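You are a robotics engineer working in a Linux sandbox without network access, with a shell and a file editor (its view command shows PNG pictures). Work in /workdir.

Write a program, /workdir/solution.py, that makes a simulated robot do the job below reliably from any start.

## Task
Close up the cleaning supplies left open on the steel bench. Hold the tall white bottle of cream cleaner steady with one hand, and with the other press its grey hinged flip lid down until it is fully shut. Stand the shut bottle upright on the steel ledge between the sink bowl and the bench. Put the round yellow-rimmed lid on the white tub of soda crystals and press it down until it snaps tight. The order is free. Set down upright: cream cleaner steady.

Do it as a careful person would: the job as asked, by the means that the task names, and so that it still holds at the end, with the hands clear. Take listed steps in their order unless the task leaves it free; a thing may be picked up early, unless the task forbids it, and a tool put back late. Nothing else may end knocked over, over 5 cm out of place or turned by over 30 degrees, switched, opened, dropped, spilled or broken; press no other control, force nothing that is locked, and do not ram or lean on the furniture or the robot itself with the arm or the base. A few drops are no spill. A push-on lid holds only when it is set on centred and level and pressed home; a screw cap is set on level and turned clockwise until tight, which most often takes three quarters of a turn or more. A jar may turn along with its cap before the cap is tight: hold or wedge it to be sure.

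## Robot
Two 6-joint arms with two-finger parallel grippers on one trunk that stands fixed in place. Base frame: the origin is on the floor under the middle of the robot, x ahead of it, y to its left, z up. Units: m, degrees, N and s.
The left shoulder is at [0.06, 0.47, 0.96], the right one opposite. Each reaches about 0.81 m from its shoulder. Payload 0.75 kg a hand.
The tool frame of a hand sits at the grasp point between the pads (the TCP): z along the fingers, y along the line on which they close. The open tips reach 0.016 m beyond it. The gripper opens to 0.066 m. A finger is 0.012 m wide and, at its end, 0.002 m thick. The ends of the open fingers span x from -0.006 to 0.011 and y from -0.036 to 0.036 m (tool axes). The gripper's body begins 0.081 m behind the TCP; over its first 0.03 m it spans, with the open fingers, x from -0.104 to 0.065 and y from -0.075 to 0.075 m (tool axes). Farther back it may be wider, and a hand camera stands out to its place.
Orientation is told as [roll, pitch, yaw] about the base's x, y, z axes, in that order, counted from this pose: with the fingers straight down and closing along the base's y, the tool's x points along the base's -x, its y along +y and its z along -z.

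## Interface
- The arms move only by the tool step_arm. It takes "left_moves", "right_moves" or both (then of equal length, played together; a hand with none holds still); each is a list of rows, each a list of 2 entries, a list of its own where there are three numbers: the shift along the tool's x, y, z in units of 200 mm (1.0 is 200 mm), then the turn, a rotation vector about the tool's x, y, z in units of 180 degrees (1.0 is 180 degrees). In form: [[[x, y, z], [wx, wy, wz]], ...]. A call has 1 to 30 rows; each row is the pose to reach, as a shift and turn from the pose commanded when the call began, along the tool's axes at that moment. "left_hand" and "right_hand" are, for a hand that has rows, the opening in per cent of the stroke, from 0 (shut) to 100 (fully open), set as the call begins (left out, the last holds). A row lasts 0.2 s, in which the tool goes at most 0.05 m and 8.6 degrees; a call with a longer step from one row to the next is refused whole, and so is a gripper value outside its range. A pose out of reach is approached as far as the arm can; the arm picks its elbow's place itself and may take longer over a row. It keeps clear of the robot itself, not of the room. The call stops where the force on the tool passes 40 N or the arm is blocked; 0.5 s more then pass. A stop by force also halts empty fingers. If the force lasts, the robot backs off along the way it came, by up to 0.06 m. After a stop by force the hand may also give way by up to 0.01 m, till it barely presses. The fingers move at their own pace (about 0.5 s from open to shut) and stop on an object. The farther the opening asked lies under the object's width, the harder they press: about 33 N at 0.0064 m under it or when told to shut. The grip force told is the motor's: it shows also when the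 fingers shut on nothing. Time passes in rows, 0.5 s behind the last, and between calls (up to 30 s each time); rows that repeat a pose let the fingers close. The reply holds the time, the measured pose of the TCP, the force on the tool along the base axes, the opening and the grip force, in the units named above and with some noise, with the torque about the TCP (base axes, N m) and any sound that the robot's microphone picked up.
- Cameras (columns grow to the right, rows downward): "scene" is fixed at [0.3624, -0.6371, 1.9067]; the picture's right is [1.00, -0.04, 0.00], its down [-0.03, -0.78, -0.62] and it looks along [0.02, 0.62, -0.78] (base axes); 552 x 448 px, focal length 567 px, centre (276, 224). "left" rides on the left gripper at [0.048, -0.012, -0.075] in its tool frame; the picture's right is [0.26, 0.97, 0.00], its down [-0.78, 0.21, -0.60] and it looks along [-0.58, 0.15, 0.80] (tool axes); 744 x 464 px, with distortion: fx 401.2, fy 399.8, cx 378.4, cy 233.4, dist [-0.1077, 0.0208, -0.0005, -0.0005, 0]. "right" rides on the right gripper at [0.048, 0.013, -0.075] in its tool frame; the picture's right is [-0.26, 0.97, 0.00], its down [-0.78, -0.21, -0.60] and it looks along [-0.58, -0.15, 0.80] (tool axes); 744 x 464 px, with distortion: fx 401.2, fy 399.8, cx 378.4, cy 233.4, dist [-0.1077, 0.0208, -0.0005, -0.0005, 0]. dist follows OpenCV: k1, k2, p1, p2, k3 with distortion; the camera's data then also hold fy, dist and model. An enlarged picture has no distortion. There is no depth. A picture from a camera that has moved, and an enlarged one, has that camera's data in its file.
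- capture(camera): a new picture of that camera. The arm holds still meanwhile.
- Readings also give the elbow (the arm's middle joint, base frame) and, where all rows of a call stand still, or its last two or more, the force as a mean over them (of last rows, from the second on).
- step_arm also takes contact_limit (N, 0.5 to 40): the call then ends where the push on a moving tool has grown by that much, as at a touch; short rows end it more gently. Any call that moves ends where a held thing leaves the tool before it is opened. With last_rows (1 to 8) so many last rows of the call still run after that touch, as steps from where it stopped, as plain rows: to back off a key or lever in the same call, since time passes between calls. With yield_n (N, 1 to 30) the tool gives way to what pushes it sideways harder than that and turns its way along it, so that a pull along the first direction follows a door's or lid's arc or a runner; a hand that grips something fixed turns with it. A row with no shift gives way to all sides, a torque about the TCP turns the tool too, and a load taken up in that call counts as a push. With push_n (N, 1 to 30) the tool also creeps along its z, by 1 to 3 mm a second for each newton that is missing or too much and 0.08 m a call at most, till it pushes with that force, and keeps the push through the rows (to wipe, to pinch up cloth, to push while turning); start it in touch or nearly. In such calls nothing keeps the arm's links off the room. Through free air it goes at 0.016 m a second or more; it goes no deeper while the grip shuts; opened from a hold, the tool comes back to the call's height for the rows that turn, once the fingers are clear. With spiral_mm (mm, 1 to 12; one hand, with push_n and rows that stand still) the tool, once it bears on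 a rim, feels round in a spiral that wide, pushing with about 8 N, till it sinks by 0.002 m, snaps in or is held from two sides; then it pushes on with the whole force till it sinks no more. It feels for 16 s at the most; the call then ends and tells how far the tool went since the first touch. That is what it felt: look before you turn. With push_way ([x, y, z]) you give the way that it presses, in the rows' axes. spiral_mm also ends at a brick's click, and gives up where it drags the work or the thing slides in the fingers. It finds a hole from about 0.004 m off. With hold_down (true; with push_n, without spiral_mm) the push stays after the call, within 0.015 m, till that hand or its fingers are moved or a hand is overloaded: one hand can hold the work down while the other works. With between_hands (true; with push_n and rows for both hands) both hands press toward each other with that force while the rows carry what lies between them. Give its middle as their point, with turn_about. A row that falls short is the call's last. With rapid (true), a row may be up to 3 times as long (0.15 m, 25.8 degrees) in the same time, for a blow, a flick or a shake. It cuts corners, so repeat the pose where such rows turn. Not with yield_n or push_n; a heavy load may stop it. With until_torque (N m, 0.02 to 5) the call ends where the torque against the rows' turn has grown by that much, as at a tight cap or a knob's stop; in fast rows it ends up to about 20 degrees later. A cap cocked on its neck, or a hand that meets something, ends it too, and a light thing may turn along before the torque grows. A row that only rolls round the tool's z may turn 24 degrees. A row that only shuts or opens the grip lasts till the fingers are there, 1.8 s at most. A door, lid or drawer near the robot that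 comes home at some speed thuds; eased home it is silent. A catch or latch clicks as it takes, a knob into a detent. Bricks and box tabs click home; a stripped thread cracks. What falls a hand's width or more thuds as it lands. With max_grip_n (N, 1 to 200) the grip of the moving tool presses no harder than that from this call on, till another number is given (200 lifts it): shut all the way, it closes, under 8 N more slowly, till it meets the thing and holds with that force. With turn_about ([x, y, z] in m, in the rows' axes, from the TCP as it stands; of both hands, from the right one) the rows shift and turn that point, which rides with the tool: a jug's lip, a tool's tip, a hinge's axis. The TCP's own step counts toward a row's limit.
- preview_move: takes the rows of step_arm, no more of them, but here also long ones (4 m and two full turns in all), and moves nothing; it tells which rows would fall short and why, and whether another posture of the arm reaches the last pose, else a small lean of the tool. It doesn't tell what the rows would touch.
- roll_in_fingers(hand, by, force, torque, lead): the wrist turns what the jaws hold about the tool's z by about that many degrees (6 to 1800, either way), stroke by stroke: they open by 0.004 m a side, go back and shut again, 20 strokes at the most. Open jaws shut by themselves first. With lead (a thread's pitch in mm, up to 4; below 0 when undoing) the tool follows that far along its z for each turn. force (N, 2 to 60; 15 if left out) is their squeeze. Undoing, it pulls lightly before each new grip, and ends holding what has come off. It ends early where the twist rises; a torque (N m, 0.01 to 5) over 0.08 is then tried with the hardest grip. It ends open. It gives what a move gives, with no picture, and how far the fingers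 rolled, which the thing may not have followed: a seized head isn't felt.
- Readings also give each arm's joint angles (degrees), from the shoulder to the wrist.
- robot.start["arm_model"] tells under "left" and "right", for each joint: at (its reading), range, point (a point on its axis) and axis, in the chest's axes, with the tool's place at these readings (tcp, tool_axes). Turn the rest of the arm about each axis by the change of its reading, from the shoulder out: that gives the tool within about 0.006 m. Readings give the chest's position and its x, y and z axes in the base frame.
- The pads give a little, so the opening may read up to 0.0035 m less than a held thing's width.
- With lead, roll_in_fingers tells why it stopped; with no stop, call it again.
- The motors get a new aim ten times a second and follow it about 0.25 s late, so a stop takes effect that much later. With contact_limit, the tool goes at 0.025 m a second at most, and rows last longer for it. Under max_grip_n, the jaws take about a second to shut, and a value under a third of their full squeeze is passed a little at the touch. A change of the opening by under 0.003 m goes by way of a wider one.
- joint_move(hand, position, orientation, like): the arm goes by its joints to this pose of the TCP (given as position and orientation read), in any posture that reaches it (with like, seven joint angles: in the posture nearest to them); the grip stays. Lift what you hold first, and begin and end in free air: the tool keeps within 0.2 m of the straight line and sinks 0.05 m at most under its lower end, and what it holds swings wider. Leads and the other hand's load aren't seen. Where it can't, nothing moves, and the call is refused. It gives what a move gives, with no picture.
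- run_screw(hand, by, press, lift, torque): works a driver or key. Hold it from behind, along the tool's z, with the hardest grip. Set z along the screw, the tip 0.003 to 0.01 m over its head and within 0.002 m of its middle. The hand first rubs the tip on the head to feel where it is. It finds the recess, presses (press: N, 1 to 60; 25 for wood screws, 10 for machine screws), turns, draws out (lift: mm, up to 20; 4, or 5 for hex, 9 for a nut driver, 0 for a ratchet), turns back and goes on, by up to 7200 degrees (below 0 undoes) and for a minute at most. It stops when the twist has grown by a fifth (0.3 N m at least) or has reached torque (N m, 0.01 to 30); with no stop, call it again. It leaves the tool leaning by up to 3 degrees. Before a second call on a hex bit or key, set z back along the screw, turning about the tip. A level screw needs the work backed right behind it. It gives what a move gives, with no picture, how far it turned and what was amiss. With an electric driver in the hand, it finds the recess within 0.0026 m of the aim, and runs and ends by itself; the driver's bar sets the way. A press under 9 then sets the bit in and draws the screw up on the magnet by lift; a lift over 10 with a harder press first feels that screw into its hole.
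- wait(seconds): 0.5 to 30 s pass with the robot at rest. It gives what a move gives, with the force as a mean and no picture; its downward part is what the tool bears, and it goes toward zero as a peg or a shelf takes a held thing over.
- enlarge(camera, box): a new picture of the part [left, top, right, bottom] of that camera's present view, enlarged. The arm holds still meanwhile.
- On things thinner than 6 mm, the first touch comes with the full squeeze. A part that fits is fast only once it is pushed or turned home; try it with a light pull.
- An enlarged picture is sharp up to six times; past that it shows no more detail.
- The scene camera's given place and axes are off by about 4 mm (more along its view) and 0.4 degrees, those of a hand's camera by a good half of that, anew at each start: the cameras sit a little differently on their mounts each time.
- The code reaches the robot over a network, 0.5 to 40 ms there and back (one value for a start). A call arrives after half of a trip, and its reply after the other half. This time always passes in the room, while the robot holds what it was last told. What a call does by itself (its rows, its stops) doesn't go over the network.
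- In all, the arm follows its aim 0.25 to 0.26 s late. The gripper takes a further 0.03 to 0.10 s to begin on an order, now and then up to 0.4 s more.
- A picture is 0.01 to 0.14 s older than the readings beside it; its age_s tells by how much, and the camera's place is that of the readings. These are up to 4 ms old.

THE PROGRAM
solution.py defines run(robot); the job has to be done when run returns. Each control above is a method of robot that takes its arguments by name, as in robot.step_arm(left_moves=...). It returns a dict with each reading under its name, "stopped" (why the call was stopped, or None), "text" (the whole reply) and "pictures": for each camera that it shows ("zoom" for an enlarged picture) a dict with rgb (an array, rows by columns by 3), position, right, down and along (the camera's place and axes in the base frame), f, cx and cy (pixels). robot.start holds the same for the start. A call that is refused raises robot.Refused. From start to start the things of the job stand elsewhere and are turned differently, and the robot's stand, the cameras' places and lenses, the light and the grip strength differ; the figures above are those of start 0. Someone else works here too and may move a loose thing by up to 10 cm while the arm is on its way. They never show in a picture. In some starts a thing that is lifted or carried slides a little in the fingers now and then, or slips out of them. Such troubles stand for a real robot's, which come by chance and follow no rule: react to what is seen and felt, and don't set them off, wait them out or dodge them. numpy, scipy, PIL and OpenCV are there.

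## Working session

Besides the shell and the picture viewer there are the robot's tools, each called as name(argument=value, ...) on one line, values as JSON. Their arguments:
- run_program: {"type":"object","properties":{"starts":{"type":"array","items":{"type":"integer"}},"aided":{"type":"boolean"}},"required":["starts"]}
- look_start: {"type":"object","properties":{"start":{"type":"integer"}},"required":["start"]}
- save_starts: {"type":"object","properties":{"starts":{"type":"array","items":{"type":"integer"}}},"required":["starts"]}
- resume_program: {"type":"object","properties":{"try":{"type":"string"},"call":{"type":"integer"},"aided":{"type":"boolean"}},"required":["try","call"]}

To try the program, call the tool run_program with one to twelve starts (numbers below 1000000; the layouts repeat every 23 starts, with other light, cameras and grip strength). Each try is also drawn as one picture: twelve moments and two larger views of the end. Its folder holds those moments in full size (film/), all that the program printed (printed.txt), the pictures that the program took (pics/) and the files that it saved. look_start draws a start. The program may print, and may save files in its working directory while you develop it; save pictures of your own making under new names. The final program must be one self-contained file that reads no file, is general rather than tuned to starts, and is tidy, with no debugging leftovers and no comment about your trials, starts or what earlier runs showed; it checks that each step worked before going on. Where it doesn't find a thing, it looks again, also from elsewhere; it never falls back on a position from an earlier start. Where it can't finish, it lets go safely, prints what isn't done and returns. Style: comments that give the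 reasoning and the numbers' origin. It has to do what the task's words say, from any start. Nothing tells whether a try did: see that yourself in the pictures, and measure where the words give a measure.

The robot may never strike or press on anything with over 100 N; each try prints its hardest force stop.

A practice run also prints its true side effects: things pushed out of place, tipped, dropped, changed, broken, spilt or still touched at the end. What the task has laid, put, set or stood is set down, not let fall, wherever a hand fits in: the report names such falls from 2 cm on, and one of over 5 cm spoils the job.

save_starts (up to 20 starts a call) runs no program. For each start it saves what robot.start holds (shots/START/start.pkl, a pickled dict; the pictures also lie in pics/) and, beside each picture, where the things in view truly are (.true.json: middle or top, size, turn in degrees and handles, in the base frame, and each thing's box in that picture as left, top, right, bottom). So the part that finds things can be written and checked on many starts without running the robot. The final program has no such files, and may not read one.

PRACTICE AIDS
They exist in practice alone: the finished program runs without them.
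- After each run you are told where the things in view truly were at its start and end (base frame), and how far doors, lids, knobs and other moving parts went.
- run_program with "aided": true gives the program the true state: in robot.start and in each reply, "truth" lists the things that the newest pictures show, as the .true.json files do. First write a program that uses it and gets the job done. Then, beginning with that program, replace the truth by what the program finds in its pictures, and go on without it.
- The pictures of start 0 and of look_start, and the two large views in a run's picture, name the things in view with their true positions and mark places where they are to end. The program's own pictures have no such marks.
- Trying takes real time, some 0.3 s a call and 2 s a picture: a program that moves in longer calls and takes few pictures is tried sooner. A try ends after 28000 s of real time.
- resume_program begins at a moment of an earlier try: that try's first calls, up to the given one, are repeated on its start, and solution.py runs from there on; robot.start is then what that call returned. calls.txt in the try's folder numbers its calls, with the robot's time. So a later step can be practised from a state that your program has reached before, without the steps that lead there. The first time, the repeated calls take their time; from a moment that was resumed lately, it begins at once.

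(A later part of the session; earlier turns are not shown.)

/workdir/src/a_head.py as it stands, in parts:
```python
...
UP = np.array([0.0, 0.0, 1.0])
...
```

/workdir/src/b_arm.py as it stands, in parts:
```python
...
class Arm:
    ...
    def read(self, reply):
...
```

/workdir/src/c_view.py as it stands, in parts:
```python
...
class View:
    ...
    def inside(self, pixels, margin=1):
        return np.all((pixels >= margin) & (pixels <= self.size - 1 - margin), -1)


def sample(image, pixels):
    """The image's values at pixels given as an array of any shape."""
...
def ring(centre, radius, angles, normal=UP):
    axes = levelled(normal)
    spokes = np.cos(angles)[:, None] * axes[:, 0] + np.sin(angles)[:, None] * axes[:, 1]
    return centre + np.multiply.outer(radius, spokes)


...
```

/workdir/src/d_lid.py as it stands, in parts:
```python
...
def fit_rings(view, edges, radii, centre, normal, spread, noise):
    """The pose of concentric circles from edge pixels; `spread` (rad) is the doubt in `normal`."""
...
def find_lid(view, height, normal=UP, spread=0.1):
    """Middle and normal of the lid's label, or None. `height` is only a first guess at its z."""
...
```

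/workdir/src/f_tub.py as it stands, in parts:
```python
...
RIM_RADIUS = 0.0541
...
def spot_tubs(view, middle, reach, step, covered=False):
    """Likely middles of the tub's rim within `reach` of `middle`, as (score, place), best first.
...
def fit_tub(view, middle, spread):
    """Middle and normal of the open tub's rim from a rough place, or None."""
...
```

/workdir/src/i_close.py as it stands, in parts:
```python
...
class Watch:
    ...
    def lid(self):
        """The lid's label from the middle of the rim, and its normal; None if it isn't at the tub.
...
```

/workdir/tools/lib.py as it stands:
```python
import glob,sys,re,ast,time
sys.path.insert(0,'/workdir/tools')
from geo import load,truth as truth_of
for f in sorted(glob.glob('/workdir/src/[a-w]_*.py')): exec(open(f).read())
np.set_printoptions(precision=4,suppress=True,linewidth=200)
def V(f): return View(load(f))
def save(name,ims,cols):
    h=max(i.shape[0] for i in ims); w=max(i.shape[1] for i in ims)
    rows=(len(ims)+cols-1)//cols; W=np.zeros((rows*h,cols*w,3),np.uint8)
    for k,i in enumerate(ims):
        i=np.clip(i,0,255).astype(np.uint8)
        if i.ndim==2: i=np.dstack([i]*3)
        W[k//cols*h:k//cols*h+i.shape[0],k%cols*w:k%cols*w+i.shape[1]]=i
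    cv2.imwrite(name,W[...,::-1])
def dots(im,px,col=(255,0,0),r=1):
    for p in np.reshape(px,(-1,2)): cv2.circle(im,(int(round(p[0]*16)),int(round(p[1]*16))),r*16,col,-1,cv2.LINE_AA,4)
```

```bash
cd /workdir && cat src/e_cap.py
```

```text
# ---------------------------------------------------------------- the bottle's cap in pictures

# Measured in close pictures. The "collar" is the grey ring under the flip lid; the bottle's place
# is told by the collar's middle.
COLLAR_RADIUS = 0.0165
COLLAR_HEIGHT = 0.020
COLLAR_OVER_FOOT = 0.275
HINGE = (0.015, 0.0121)                             # out from the axis, up from the collar's middle
CUP_RADII = (0.0124, 0.0111)                        # the flip lid at its rim and at its top
CUP_SPAN = (0.0025, 0.0128)                         # their heights over the hinge, when shut


def cap_tones(view, blur):
    """Brightness and blueness, both as logarithms. The cap is about 0.17 bluer than white."""
    soft = np.log(cv2.GaussianBlur(view.rgb, (0, 0), blur) + 6)
    return np.dstack([soft.mean(2), soft[..., 2] - soft[..., 0]])


def spot_collars(view, height, farthest):
    """Rough places where a hand camera sees a bluish grey block on a white shoulder, best first."""
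    tones = cap_tones(view, 1.5)
    rays = unit(view.rays(np.mgrid[8:view.size[0]:4, 8:view.size[1]:4].reshape(2, -1).T))
    places = (view.eye + rays * np.geomspace(0.07, farthest, 24)[:, None, None]).reshape(-1, 3)
    distance = np.linalg.norm(places - view.eye, axis=1, keepdims=True)
    # The camera's tilt may be told wrong by 0.12 rad.
    possible = np.abs(places[:, 2] - height) < 0.02 + 0.12 * distance[:, 0]
    places, distance = places[possible], distance[possible]
    across = unit(np.cross(UP, places - view.eye))
    slack = 2.5 * distance / view.focal[0]          # keeps the probes clear of the blurred edges

    def tone(spots):
        return sample(tones, view.pixels([places + x * across + z * UP for x, z in spots]))

    inner, outer, low = 0.0155 - slack, 0.0195 + slack, -0.013 - slack
    collar = tone([(-inner, -0.006), (0, -0.006), (inner, -0.006), (-inner, 0.005), (inner, 0.005)])
    shoulder = tone([(-0.015, low), (0, low - 0.002), (0.015, low), (-0.02, -0.03), (0, -0.03), (0.02, -0.03)])
    beside = tone([(-outer, -0.003), (-outer, 0.005), (outer, -0.003), (outer, 0.005)])
    blue = np.median(collar[..., 1], axis=0)
    score = (np.clip(shoulder[..., 0].min(0) - collar[..., 0].max(0), -1, 0.8)
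             + np.clip((collar[..., 1].min(0) - beside[..., 1]) / 0.15, -1, 1).mean(0)
             - np.abs(blue - shoulder[..., 1].mean(0) - 0.17) / 0.3 - np.ptp(collar[..., 1], axis=0) / 0.3)
    # The flip lid's black inside over the grey nozzle looks alike, but for being darker.
    white = np.percentile(tones[::4, ::4, 0], 99.5)
    score -= np.maximum(white - 0.5 - np.median(shoulder[..., 0], axis=0), 0) / 0.4
    score -= np.maximum(white - 1.8 - collar[..., 0].min(0), 0) / 0.4
    for _ in range(4):
        if score.max(initial=0) < 0.75:             # the cap scores 1 and more, a fingertip 0.6
            return
        best = score.argmax()
        log("  spot", round(score[best], 2), places[best])  #dbg
        yield places[best]
        score[np.linalg.norm(places - places[best], axis=1) < 0.15 * distance[best]] = 0


def collar_outline(eye, middle, lean, flare):
    """Points along five edges, with the way out of each: the collar's two sides, the two sides
    of the white shoulder under it (which widens by `flare` a unit of height), its lower edge."""
    across = unit(np.cross(UP, middle - eye))
    up = unit(UP + lean * across)
    across = unit(np.cross(up, middle - eye))
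    front = np.cross(up, across)
    behind = np.arcsin(COLLAR_RADIUS / max(np.linalg.norm((middle - eye)[:2]), 0.03))
    foot = middle - COLLAR_HEIGHT / 2 * up
    sides = [s * np.cos(behind) * across + np.sin(behind) * front for s in (-1, 1)]
    steps = np.linspace(0, 1, 12)[:, None]
    over, under, arc = 0.002 + 0.014 * steps, 0.001 + 0.004 * steps, 2.2 * steps - 1.1
    edges = ([foot + over * up + COLLAR_RADIUS * side for side in sides]
             + [foot - under * up + (COLLAR_RADIUS - 0.0005 + flare * under) * side for side in sides]
             + [foot + COLLAR_RADIUS * (np.sin(arc) * across + np.cos(arc) * front)])
    return np.array(edges), np.array([-across, across, -across, across, -up])[:, None]


def collar_match(view, tones, points, outward):
    """On how many of its five edges an outline parts grey from white, or either from the room."""
    clear = 0.0004 + 2 * np.linalg.norm(points[4, 6] - view.eye) / view.focal[0]
    inner, outer = (sample(tones, view.pixels(points + s * clear * outward)) for s in (-1, 1))
    grey, step = np.median(inner[4], axis=0), outer - inner
    sides = np.hypot(step[:2, :, 0] / 0.3, step[:2, :, 1] / 0.1) * (np.abs(inner[:2, :, 1] - grey[1]) < 0.09)
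    shoulders = -step[2:4, :, 0] / 0.3 * (inner[2:4, :, 0] > grey[0] + 0.3)
    return np.clip(np.concatenate([sides, shoulders, step[4:, :, 0] / 0.6]), 0, 1).mean(1).sum()


def fit_collar(view, tones, middle):
    """Fits the outline to the edges near a rough place: its match, the collar's middle and its axis."""
    def outline(x):
        return collar_outline(view.eye, middle + x[:3] / 1000, x[3] / 100, 0.8 + x[4] / 10)

    pose = np.zeros(5)
    for stage, reach in enumerate((0.007, 0.007, 0.007, 0.004, 0.002)):
        points, outward = outline(pose)
        offsets = np.linspace(-reach, reach, 81)
        pixels = view.pixels(points + offsets[:, None, None, None] * outward)
        pitch = np.linalg.norm(pixels[1] - pixels[0], axis=-1).mean()
        tone = ndimage.gaussian_filter1d(sample(tones, pixels), 1.5 / pitch, axis=0, order=1) * 4 / pitch
        slope = ndimage.gaussian_filter1d(sample(view.rgb, pixels), 1 / pitch, axis=0, order=1) / pitch
        # Outward, it gets less blue at the sides, darker at the shoulder, brighter at the lower edge.
        likely = np.concatenate([-tone[:, :2, :, 1] / 0.1, -tone[:, 2:4, :, 0] / 0.4, tone[:, 4:, :, 0] / 0.5], 1)
        strength = np.sqrt(np.linalg.norm(slope, axis=-1)) * np.clip(likely, 0.05, 1)
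        for side in (0, 1) if stage else ():
            # The tap may stand right behind a side: a true side has the white shoulder under it.
            under = points[side, 0] - 0.0035 * UP + (offsets[:, None] - 0.001) * outward[side]
            light = np.minimum.accumulate(sample(tones, view.pixels(under))[:, 0])
            strength[:, side] *= np.clip(1 + (light - light[0]) / 0.5, 0.1, 1)[:, None]
        strength *= 0.5 + 0.5 * ndimage.maximum_filter1d(strength.mean(2), 7, axis=0)[..., None] / (strength.max() + 1e-6)
        found = np.take_along_axis(pixels, strength.argmax(0)[None, ..., None], 0)[0]
        good = (strength.max(0) > 0.3) & view.inside(found, 3)
        out = unit(pixels[-1] - pixels[0])
        weight = good * np.array([1, 1, 0.6, 0.6, 1])[:, None] * (stage > 0 or np.array([1, 1, 0, 0, 1])[:, None])

        def miss(x):
            return np.sum((view.pixels(outline(x)[0]) - found) * out, -1)

        pose = least_squares(lambda x: np.r_[(miss(x) * weight).ravel(), 0.02 * x[:3], 0.1 * x[3], 0.3 * x[4]],
                             pose, loss="cauchy").x
    fitting = np.sum(good & (np.abs(miss(pose)) < 1.5), 1)
    whole = (fitting[:2] + fitting[2:4]).min() >= 7 and fitting[:2].max() >= 6 and fitting[4] >= 6
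    match = whole * collar_match(view, tones, *outline(pose))
    middle = middle + pose[:3] / 1000
    return match, middle, unit(UP + pose[3] / 100 * unit(np.cross(UP, middle - view.eye)))


def find_collar(view, height, farthest, expected=None):
    """The collar's middle and its axis, or None. A fit may catch on what lies behind the cap, so
    it is begun from several places, till one matches nearly all round."""
    places, best = spot_collars(view, height, farthest), 2.9        # other things match on two edges or so
    if expected is not None:
        across = unit(np.cross(UP, expected - view.eye))
        steps = ((0, 0), (-0.007, 0), (0.007, 0), (0, -0.008), (0, 0.008), (-0.013, 0), (0.013, 0))
        places, best = itertools.chain((expected + x * across + z * UP for x, z in steps), places), 2.6
    tones, found = cap_tones(view, 0.8), None
    for place in places:
        match, *collar = fit_collar(view, tones, place)
        if match > best:
            best, found = match, collar
        if match > 4.3:
            break
    log("  match", round(best, 2))  #dbg
    return found


def flip_lid_points(middle, up, hinge, angle):
    """The flip lid's rim, its top edge and its thumb tab, with the hinge at that bearing."""
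    back = levelled(up) @ heading(hinge)
    side = np.cross(up, back)
    ahead = -np.cos(angle) * back + np.sin(angle) * up
    normal = np.sin(angle) * back + np.cos(angle) * up
    centre = middle + HINGE[0] * back + HINGE[1] * up + HINGE[0] * ahead
    around = np.linspace(0, 2 * np.pi, 20, endpoint=False)[:, None]
    spokes = np.cos(around) * ahead + np.sin(around) * side
    rim, top = (centre + r * spokes + n * normal for r, n in zip(CUP_RADII, CUP_SPAN))
    tab = np.array([centre + a * ahead + s * side + n * normal
                    for a in (0.011, 0.016) for s in (-0.004, 0.004) for n in (0.0085, 0.011)])
    return rim, top, tab


def flip_lid_scores(view, middle, up, hinges, angles):
    """How well each hinge bearing and opening angle explains the cap-coloured pixels (about 0..1)."""
    tones = cap_tones(view, 1.0)
    across = unit(np.cross(up, middle - view.eye))
    # A patch of 70 by 50 mm over the collar, drawn at three pixels a millimetre.
    grid = np.mgrid[0:150, 0:210] / 3000
    patch = sample(tones, view.pixels(middle + (grid[1, ..., None] - 0.035) * across + grid[0, ..., None] * up))
    ahead = np.cross(across, up)

    def covered(points):
        rays = points - view.eye
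        flat = view.eye + rays * (((middle - view.eye) @ ahead) / (rays @ ahead))[:, None] - middle
        corners = np.stack([flat @ across + 0.035, flat @ up], 1) * 3000 * 16
        return cv2.fillConvexPoly(np.zeros((150, 210), np.uint8), cv2.convexHull(corners.astype(np.int32)), 1, shift=4) > 0

    around = np.linspace(0, 2 * np.pi, 24)
    fixed = covered(np.concatenate([ring(middle + z * up, COLLAR_RADIUS, around, up) for z in (-0.01, 0.01)]))
    light, blue = np.median(patch[:12, 70:140], axis=(0, 1))
    for radius, top in ((0.0105, 0.013), (0.0043, 0.021)):                # the step and the nozzle
        fixed |= covered(np.concatenate([ring(middle + z * up, radius, around, up) for z in (0, top)]))
    dark = np.clip((light - 0.55 - patch[..., 0]) / 0.3, -1, 1) * ~fixed
    capped = np.clip((patch[..., 1] - blue + 0.085) / 0.05, -1, 1) * ~fixed
    scores = np.zeros((len(hinges), len(angles)))
    for i, hinge in enumerate(hinges):
        for j, angle in enumerate(angles):
            rim, top, tab = flip_lid_points(middle, up, hinge, angle)
            cup = covered(np.concatenate([rim, top]))
            scores[i, j] = capped[cup | covered(tab)].sum()
            if (top - rim).mean(0) @ (view.eye - rim.mean(0)) < 0:         # the dark inside shows
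                inside = covered(rim.mean(0) + 0.85 * (rim - rim.mean(0)))
                scores[i, j] += (np.maximum(capped, dark) - capped + 0.5 * dark)[inside].sum()
    return scores / 4000
```

```bash
cd /workdir && ls runs/043_start73/pics | grep -E 'zoom|scene' | grep png | head -50; cat > /tmp/t3.py <<'EOF'
exec(open('/workdir/tools/lib.py').read())
def log(*a): pass
d='/workdir/runs/043_start73'
z=sorted(glob.glob(d+'/pics/*_zoom.png'))
T=truth_of(73%23); t=np.array(T['soda crystals tub']['centre']); t[2]=.995
print(t, z[0])
view=V(z[0]); sc,middle=spot_tubs(view,t,0.02,0.001)[0]
print(sc,middle)
pixel = np.linalg.norm(middle - view.eye) / view.focal[0]
print(pixel)
light = np.log(cv2.GaussianBlur(view.rgb.mean(2), (0, 0), 0.6) + 8)
angles, normal = np.linspace(0, 2 * np.pi, 150, endpoint=False), UP
ims=[]
for reach in (0.006, 0.003, 0.0015):
    pixels = view.pixels(ring(middle, RIM_RADIUS + np.arange(-reach - 0.002, reach + 0.002, 0.0001), angles, normal))
    profile = sample(light, pixels)
    lift = profile[20:-20] - np.maximum(profile[8:-32], profile[32:-8])
    step = profile[20:-20] - np.minimum(profile[8:-32], profile[32:-8])
    strength = np.sqrt(np.maximum(lift, 0) * np.maximum(step, 0))
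    found = pixels[20 + strength.argmax(0), np.arange(len(angles))]
    good = (strength.max(0) > 0.03) & view.inside(found)
    middle, normal, miss = fit_rings(view, [found[good]], [RIM_RADIUS], middle, normal, 0.007, 0.0003)
    print(good.sum(), np.sum(miss<max(.0005,pixel)), middle-t, normal)
    im=np.ascontiguousarray(np.clip(view.rgb,0,255).astype(np.uint8)); dots(im,found[good]); ims.append(im)
save('/workdir/view/t3.png',ims,3)
EOF
python /tmp/t3.py
```

```text
000_scene.png
007_scene.png
059_scene.png
060_zoom.png
061_zoom.png
062_zoom.png
065_zoom.png
094_zoom.png
095_zoom.png
097_zoom.png
099_zoom.png
100_zoom.png
101_zoom.png
112_zoom.png
122_zoom.png
123_zoom.png
124_zoom.png
128_zoom.png
129_zoom.png
130_zoom.png
131_scene.png
132_zoom.png
133_zoom.png
134_zoom.png
137_zoom.png
153_zoom.png
154_zoom.png
155_zoom.png
156_scene.png
157_zoom.png
173_zoom.png
174_zoom.png
175_zoom.png
176_scene.png
177_zoom.png
193_zoom.png
194_zoom.png
195_zoom.png
196_scene.png
197_zoom.png
[ 0.359 -0.134  0.995] /workdir/runs/043_start73/pics/060_zoom.png
0.8756763 [ 0.353 -0.136  0.995]
0.00044645722442239596
122 56 [-0.002  -0.0109  0.0137] [ 0.0508 -0.029   0.9983]
124 58 [-0.0034 -0.0075  0.0068] [ 0.0738 -0.0645  0.9952]
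119 71 [-0.0039 -0.0068  0.0046] [ 0.0695 -0.0877  0.9937]
```

View /workdir/view/t3.png

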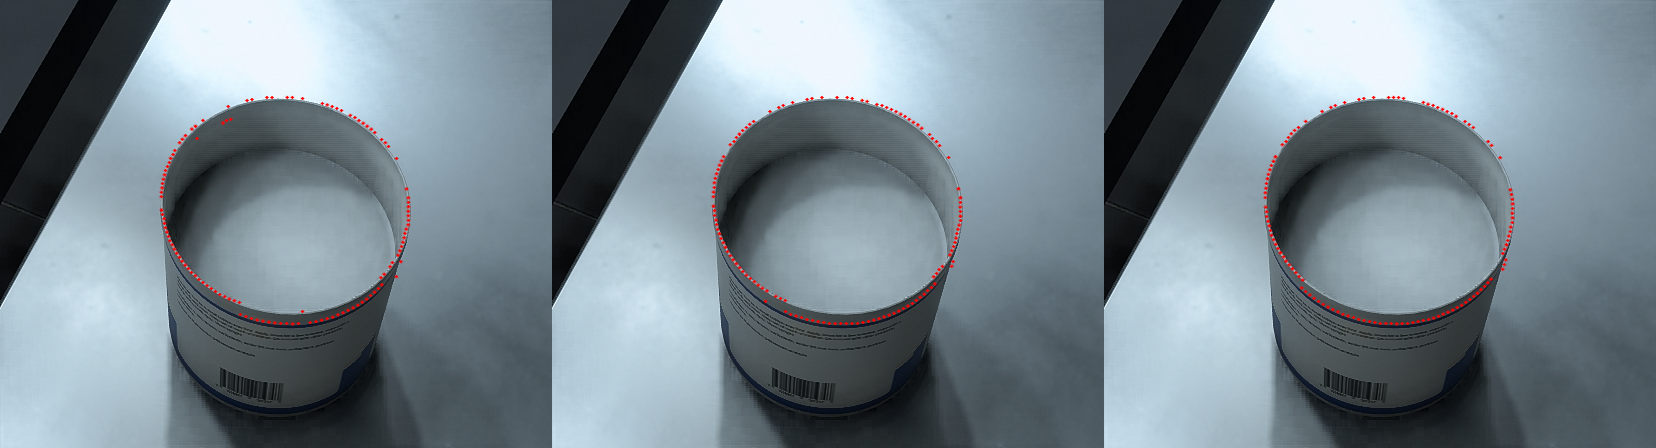

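```bash
cd /workdir && cat > /tmp/t4.py <<'EOF'
exec(open('/workdir/tools/lib.py').read())
def log(*a): pass
rows=[]
for d in sorted(glob.glob('/workdir/runs/04[023]_start*')):
    s=int(d.split('start')[1])
    z=sorted(glob.glob(d+'/pics/*_zoom.png'))
    T=truth_of(s%23); t=np.array(T['soda crystals tub']['centre']); t[2]=.995
    v=V(z[0]); sc,pl=spot_tubs(v,t,0.02,0.001)[0]
    f=fit_tub(v,pl,0.007)
    last=V(z[-1]); lid=find_lid(last,1.0,UP,0.2) if last.eye[2]>1.8 else None
    print(d[-11:],round(sc,2),'fit-spot',f and (np.round(1000*(f[0]-pl)),np.degrees(f[1][:2]).round(1)),'lid-spot',lid and np.round(1000*(lid[0]-pl)),'lid-fit',lid and f and np.round(1000*(lid[0]-f[0])), lid and np.degrees(lid[1][:2]).round(1))
EOF
python /tmp/t4.py
```

```text
040_start40 0.87 fit-spot (array([-0., -4.,  6.]), array([-0.6,  0.1])) lid-spot [ 5. -3.  8.] lid-fit [5. 0. 2.] [-0.3  0.1]
040_start41 0.69 fit-spot (array([ 1.,  1., -3.]), array([-0.2, -0.2])) lid-spot None lid-fit None None
040_start42 0.97 fit-spot (array([ 0., -1., -1.]), array([-0.1,  0. ])) lid-spot None lid-fit None None
040_start43 0.96 fit-spot (array([-1., -1.,  2.]), array([-0.1, -0.1])) lid-spot [ 0. -0.  3.] lid-fit [1. 1. 1.] [ 0.2 -0.2]
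040_start44 0.88 fit-spot (array([-0., -1.,  2.]), array([ 0.1, -0.1])) lid-spot [ 9. -1.  4.] lid-fit [ 9. -0.  2.] [0.5 0.2]
040_start45 0.85 fit-spot (array([-0.,  0., -1.]), array([0.3, 0.1])) lid-spot [6. 1. 1.] lid-fit [6. 1. 1.] [0.3 0.2]
040_start46 0.89 fit-spot (array([-0., -0.,  1.]), array([-0.4, -0.3])) lid-spot [3. 0. 3.] lid-fit [3. 1. 2.] [-0.1 -0.2]
040_start47 0.93 fit-spot (array([-1.,  3.,  4.]), array([-0.6,  0.2])) lid-spot [1. 2. 6.] lid-fit [ 2. -0.  2.] [-0.4  0.2]
040_start48 0.95 fit-spot (array([-0., -1., -2.]), array([ 0.2, -0.3])) lid-spot [11.  0. -1.] lid-fit [12.  1.  1.] [ 0.4 -0.4]
040_start49 0.93 fit-spot (array([-2., -4.,  7.]), array([-0.3,  0. ])) lid-spot None lid-fit None None
040_start50 0.93 fit-spot (array([-1.,  1.,  2.]), array([-0.2, -0.2])) lid-spot [4. 3. 4.] lid-fit [4. 2. 2.] [-0.1 -0.3]
040_start51 0.95 fit-spot (array([ 1., -1., -2.]), array([-0.3, -0.1])) lid-spot [ 8.  0. -1.] lid-fit [7. 1. 1.] [-0.2 -0.2]
042_start52 0.9 fit-spot (array([-1.,  7.,  6.]), array([0.2, 0.3])) lid-spot None lid-fit None None
042_start53 0.83 fit-spot (array([ 1., -3., -3.]), array([-0.7, -0.4])) lid-spot None lid-fit None None
042_start54 0.91 fit-spot (array([-0.,  2.,  2.]), array([-0.2,  0.3])) lid-spot [2. 5. 6.] lid-fit [3. 3. 3.] [0.3 0.1]
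042_start55 0.71 fit-spot (array([-0., -3., -3.]), array([-0.6, -0.1])) lid-spot [ 6. -2. -1.] lid-fit [6. 1. 3.] [-0.2  0. ]
042_start56 0.0 fit-spot None lid-spot [16. 22.  6.] lid-fit None [0.1 0.1]
042_start57 0.96 fit-spot (array([ 1., -3., -3.]), array([-0.3, -0.2])) lid-spot [ 6. -3. -2.] lid-fit [ 5. -0.  1.] [-0.2 -0.2]
042_start58 0.95 fit-spot (array([-1.,  2.,  2.]), array([-0.2, -0.1])) lid-spot None lid-fit None None
042_start59 0.95 fit-spot (array([ 3., -3., -5.]), array([-0.3, -0.3])) lid-spot None lid-fit None None
042_start60 0.85 fit-spot (array([-1.,  4.,  5.]), array([-0.1,  0.5])) lid-spot [-1.  4.  7.] lid-fit [0. 1. 3.] [0.1 0.4]
042_start61 0.85 fit-spot (array([-4.,  6.,  8.]), array([-0.5,  0.2])) lid-spot None lid-fit None None
042_start62 0.94 fit-spot (array([-0.,  1., -2.]), array([-0.6,  0.1])) lid-spot None lid-fit None None
042_start63 0.75 fit-spot (array([  1., -10.,  16.]), array([ 0. , -0.4])) lid-spot [ 4. -9. 17.] lid-fit [3. 1. 1.] [ 0.1 -0.4]
043_start54 0.91 fit-spot (array([-0.,  2.,  2.]), array([-0.2,  0.3])) lid-spot [3. 5. 6.] lid-fit [3. 2. 3.] [0.2 0.1]
043_start59 0.95 fit-spot (array([ 3., -3., -5.]), array([-0.4, -0.3])) lid-spot None lid-fit None None
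043_start64 0.84 fit-spot (array([-4., 10., 11.]), array([-0.2,  0.3])) lid-spot [-2. 10. 12.] lid-fit [2. 0. 1.] [-0.1  0.4]
043_start65 0.93 fit-spot (array([-1., -2.,  4.]), array([-0.6, -0.1])) lid-spot [ 1. -2.  6.] lid-fit [2. 1. 2.] [-0.3 -0. ]
043_start66 0.94 fit-spot (array([-3.,  5.,  5.]), array([-0.3,  0.2])) lid-spot None lid-fit None None
043_start67 0.92 fit-spot (array([-0.,  4.,  4.]), array([-0.6,  0.2])) lid-spot [1. 4. 7.] lid-fit [2. 1. 2.] [-0.4  0. ]
043_start68 0.96 fit-spot (array([-2.,  3.,  3.]), array([ 0.1, -0.2])) lid-spot [0. 2. 3.] lid-fit [ 2. -1.  1.] [ 0.2 -0. ]
043_start69 0.95 fit-spot (array([-1., -1.,  2.]), array([-0.2, -0.1])) lid-spot None lid-fit None None
043_start70 0.97 fit-spot (array([ 2.,  2., -2.]), array([-0.2,  0.2])) lid-spot None lid-fit None None
043_start71 0.91 fit-spot (array([-1.,  2.,  3.]), array([-0.5, -0.1])) lid-spot [-0.  3.  5.] lid-fit [1. 1. 2.] [-0.1  0. ]
043_start72 0.96 fit-spot (array([ 1.,  3., -3.]), array([-0.2,  0.4])) lid-spot None lid-fit None None
043_start73 0.88 fit-spot None lid-spot [ 3. -2.  6.] lid-fit None [0.4 0.1]
```

```bash
cd /workdir && for s in 042_start52 042_start58 043_start69 043_start70; do echo == $s; grep -E '^tub|watch|sight|press' runs/$s/log.txt | tail -7 | cut -c1-200; ls runs/$s/pics/*zoom.png | tail -1; done
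```

```text
== 042_start52
  sight 0.02 [(np.float64(0.84), array([0., 1.]))]
  watch: lid (array([-28.4,   5.7,   5.8]), array([-7.7,  1.2]), 240)
  sight 0.02 [(np.float64(0.64), array([4., 2.]))]
  watch: lid (array([3.7, 1.7, 3.8]), array([ 0.2, -0.1]), 240)
press right [ 0.4004 -0.1467  1.0166] c-p [ -1.   1. -11.] F [ 2.  0. 23.] w 0.0001 q [44. 11. 85.  0. 67. -1.]  heard: clickheard: snap
  sight 0.02 [(np.float64(0.59), array([4., 3.]))]
  watch: lid (array([ 0.1, -1. ,  2.6]), array([ 0.2, -0.1]), 240)
runs/042_start52/pics/121_zoom.png
== 042_start58
  watch: lid (array([-1. ,  4.6,  5.9]), array([-3.8,  4. ]), 240)
  sight 0.02 [(np.float64(0.71), array([4., 0.]))]
  watch: lid (array([ 0.4, -1.1,  3.1]), array([0.3, 0.1]), 240)
press right [ 0.4227 -0.1181  1.0187] c-p [ -0.  -1. -10.] F [ 7.  6. 21.] w 0.0001 q [44. 18. 75. -0. 70. -0.]  heard: click
press right [ 0.4226 -0.1184  1.0178] c-p [  2.  -2. -17.] F [ 3.  5. 27.] w 0.0001 q [44. 17. 76.  0. 69. -0.]  heard: clickheard: snap
  sight 0.02 [(np.float64(0.63), array([0., 0.]))]
  watch: lid (array([ 0.2, -0.7,  2. ]), array([0.2, 0.2]), 240)
runs/042_start58/pics/138_zoom.png
== 043_start69
  sight 0.02 [(np.float64(0.85), array([-0., -1.]))]
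  watch: lid (array([-30.1,   4.5,   4.8]), array([-8.1,  1.2]), 240)
  sight 0.02 [(np.float64(0.59), array([ 0., -2.]))]
  watch: lid (array([1.5, 0.6, 2.7]), array([ 0.2, -0.1]), 240)
press right [ 0.5329 -0.1608  1.0169] c-p [-5.  2. -7.] F [ 5.  1. 20.] w 0.0 q [32. 18. 81.  6. 45. -6.]  heard: clickheard: snap
  sight 0.02 [(np.float64(0.59), array([2., 1.]))]
  watch: lid (array([2.7, 2.2, 1.5]), array([ 0.2, -0.1]), 240)
runs/043_start69/pics/125_zoom.png
== 043_start70
  sight 0.02 [(np.float64(0.8), array([-1., -1.]))]
  watch: lid (array([-30.7,   1.8,   4.6]), array([-8.3,  0.3]), 240)
  sight 0.02 [(np.float64(0.59), array([1., 0.]))]
  watch: lid (array([1.9, 0.9, 2.7]), array([ 0., -0.]), 240)
press right [ 0.395  -0.1027  1.0162] c-p [  2.  -2. -12.] F [ 5.  7. 24.] w 0.0 q [49. 17. 78. -2. 69.  1.]  heard: clickheard: snap
  sight 0.02 [(np.float64(0.58), array([ 1., -1.]))]
  watch: lid (array([2. , 1.1, 1.4]), array([ 0., -0.]), 240)
runs/043_start70/pics/126_zoom.png
```

```bash
cd /workdir && cat > /tmp/t5.py <<'EOF'
exec(open('/workdir/tools/lib.py').read())
def log(*a): pass
def fit2(view, middle, spread, mode, R):
    pixel = np.linalg.norm(middle - view.eye) / view.focal[0]
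    light = np.log(cv2.GaussianBlur(view.rgb.mean(2), (0, 0), 0.6) + 8)
    angles, normal = np.linspace(0, 2 * np.pi, 150, endpoint=False), UP
    for reach in (0.003+0.03*spread, 0.0025, 0.0015):
        pixels = view.pixels(ring(middle, R + np.arange(-reach - 0.002, reach + 0.002, 0.0001), angles, normal))
        profile = sample(light, pixels)
        if mode=='line':
            lift = profile[20:-20] - np.maximum(profile[8:-32], profile[32:-8])
            step = profile[20:-20] - np.minimum(profile[8:-32], profile[32:-8])
            strength = np.sqrt(np.maximum(lift, 0) * np.maximum(step, 0))
        else:
            strength = np.abs(profile[25:-15]-profile[15:-25])
        found = pixels[20 + strength.argmax(0), np.arange(len(angles))]
        good = (strength.max(0) > 0.03) & view.inside(found)
        if good.sum() < 50:
            return None
        middle, normal, miss = fit_rings(view, [found[good]], [R], middle, normal, spread, 0.0003)
    return (middle, normal, int(np.sum(miss < max(0.0005, pixel))))
import pickle,os
data=[]
for d in sorted(glob.glob('/workdir/runs/04[0123]_start*')+glob.glob('/workdir/runs/03[89]_start*')):
    s=int(d.split('start')[1])
    z=sorted(glob.glob(d+'/pics/*_zoom.png'))
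    if not z: continue
    T=truth_of(s%23); t=np.array(T['soda crystals tub']['centre']); t[2]=.995
    v=V(z[0]); sc,pl=spot_tubs(v,t,0.02,0.001)[0]
    if sc<.5: continue
    last=V(z[-1]); lid=find_lid(last,1.0,UP,0.2) if last.eye[2]>1.5 else None
    if lid is None or lid[1][2]<.999 or abs(lid[0][2]-.997)>.03: continue
    data.append((d[-11:],v,pl,lid[0]))
res={}
for name,v,pl,lid in data:
    f=fit_tub(v,pl,.007); a=fit2(v,pl,.007,'line',RIM_RADIUS); b=fit2(v,pl,.007,'step',.0543)
    print(name, f and round(1000*(lid-f[0])[2],1), a and (round(1000*(lid-a[0])[2],1),a[2],np.degrees(np.arccos(a[1][2])).round(1)), b and (round(1000*(lid-b[0])[2],1),b[2],np.degrees(np.arccos(b[1][2])).round(1)))
EOF
python /tmp/t5.py | sed 's/np.float64//g'
```

```text
038_start10 1.1 ((1.3), 149, (0.3)) ((-3.3), 119, (1.0))
038_start22 2.2 ((2.2), 150, (0.7)) ((-6.0), 129, (2.3))
/038_start4 2.5 ((2.6), 123, (0.6)) ((-0.1), 82, (0.8))
/038_start7 1.5 ((1.4), 146, (0.6)) ((-4.5), 123, (0.2))
/038_start8 2.3 ((2.2), 110, (0.5)) ((-3.6), 103, (0.3))
039_start11 2.5 ((2.4), 122, (0.4)) ((0.6), 111, (0.9))
039_start15 1.6 ((1.5), 142, (0.2)) ((-3.6), 110, (1.0))
039_start16 2.3 ((2.3), 138, (0.2)) ((2.6), 131, (1.8))
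039_start17 -0.1 ((-0.1), 150, (0.5)) ((-6.7), 128, (0.9))
039_start18 1.1 ((0.8), 121, (0.2)) ((4.0), 131, (1.1))
039_start20 1.0 ((1.3), 125, (0.3)) ((3.7), 110, (0.6))
039_start21 1.2 ((1.2), 130, (0.3)) ((3.0), 122, (0.6))
040_start40 1.8 ((1.8), 142, (0.6)) ((5.5), 133, (1.3))
040_start42 1.6 ((1.7), 115, (0.1)) ((3.3), 125, (0.7))
040_start43 1.3 ((1.3), 146, (0.1)) ((-1.1), 136, (1.2))
040_start44 2.0 ((2.0), 148, (0.2)) ((-0.7), 137, (1.9))
040_start45 1.5 ((1.5), 139, (0.3)) ((5.4), 140, (0.5))
040_start46 1.6 ((1.8), 149, (0.5)) ((6.1), 142, (1.6))
040_start47 1.6 ((1.5), 148, (0.6)) ((-2.1), 131, (0.7))
040_start48 1.2 ((1.2), 136, (0.3)) ((-5.4), 106, (1.3))
040_start49 1.5 ((1.5), 150, (0.3)) ((-3.8), 121, (0.4))
040_start50 2.1 ((2.0), 113, (0.3)) ((3.3), 115, (0.1))
040_start51 1.0 ((0.9), 132, (0.3)) ((-1.2), 99, (0.4))
041_start40 2.0 ((2.1), 142, (0.6)) ((5.6), 132, (1.3))
041_start41 2.2 ((1.8), 147, (0.2)) ((7.2), 142, (1.8))
041_start44 2.0 ((2.0), 148, (0.2)) ((-0.7), 136, (1.9))
041_start47 1.7 ((1.8), 146, (0.6)) ((-2.4), 134, (0.7))
041_start51 1.0 ((1.0), 132, (0.3)) ((-1.2), 97, (0.4))
042_start52 2.6 ((2.6), 98, (0.4)) ((3.2), 114, (0.5))
042_start53 1.7 ((1.7), 116, (0.8)) ((1.2), 119, (0.6))
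042_start54 3.2 ((3.1), 111, (0.3)) ((2.3), 89, (0.7))
042_start55 2.6 ((2.3), 100, (0.6)) ((-2.7), 98, (0.9))
042_start57 0.9 ((1.1), 113, (0.3)) ((4.8), 128, (0.6))
042_start58 2.1 ((2.0), 116, (0.2)) ((4.6), 123, (0.4))
042_start59 1.0 ((0.9), 111, (0.5)) ((3.9), 135, (0.8))
042_start60 2.7 ((2.8), 128, (0.5)) ((5.5), 124, (1.2))
042_start61 2.4 ((2.4), 109, (0.5)) ((1.7), 111, (0.8))
042_start62 2.1 ((2.0), 137, (0.6)) ((2.8), 137, (0.7))
042_start63 0.8 ((0.6), 142, (0.4)) ((6.1), 133, (0.8))
043_start54 3.2 ((3.4), 110, (0.4)) ((0.4), 76, (0.8))
043_start59 1.0 ((0.9), 110, (0.5)) ((3.8), 135, (0.8))
043_start64 1.1 ((1.1), 108, (0.4)) ((5.1), 125, (1.2))
043_start65 1.8 ((1.7), 145, (0.6)) ((0.8), 137, (1.0))
043_start66 1.4 ((1.2), 129, (0.4)) ((-4.9), 127, (0.5))
043_start67 2.4 ((2.5), 111, (0.7)) ((-3.7), 107, (0.3))
043_start68 0.5 ((0.6), 138, (0.2)) ((-6.7), 132, (0.4))
043_start69 1.5 ((1.4), 146, (0.2)) ((-3.5), 122, (0.8))
043_start70 1.4 ((1.5), 150, (0.3)) ((-5.0), 126, (0.1))
043_start71 2.3 ((1.5), 105, (0.7)) ((-2.4), 118, (0.9))
043_start72 1.6 ((1.7), 141, (0.4)) ((-4.2), 119, (0.2))
043_start73 None ((0.1), 115, (0.6)) ((10.7), 139, (1.7))
```

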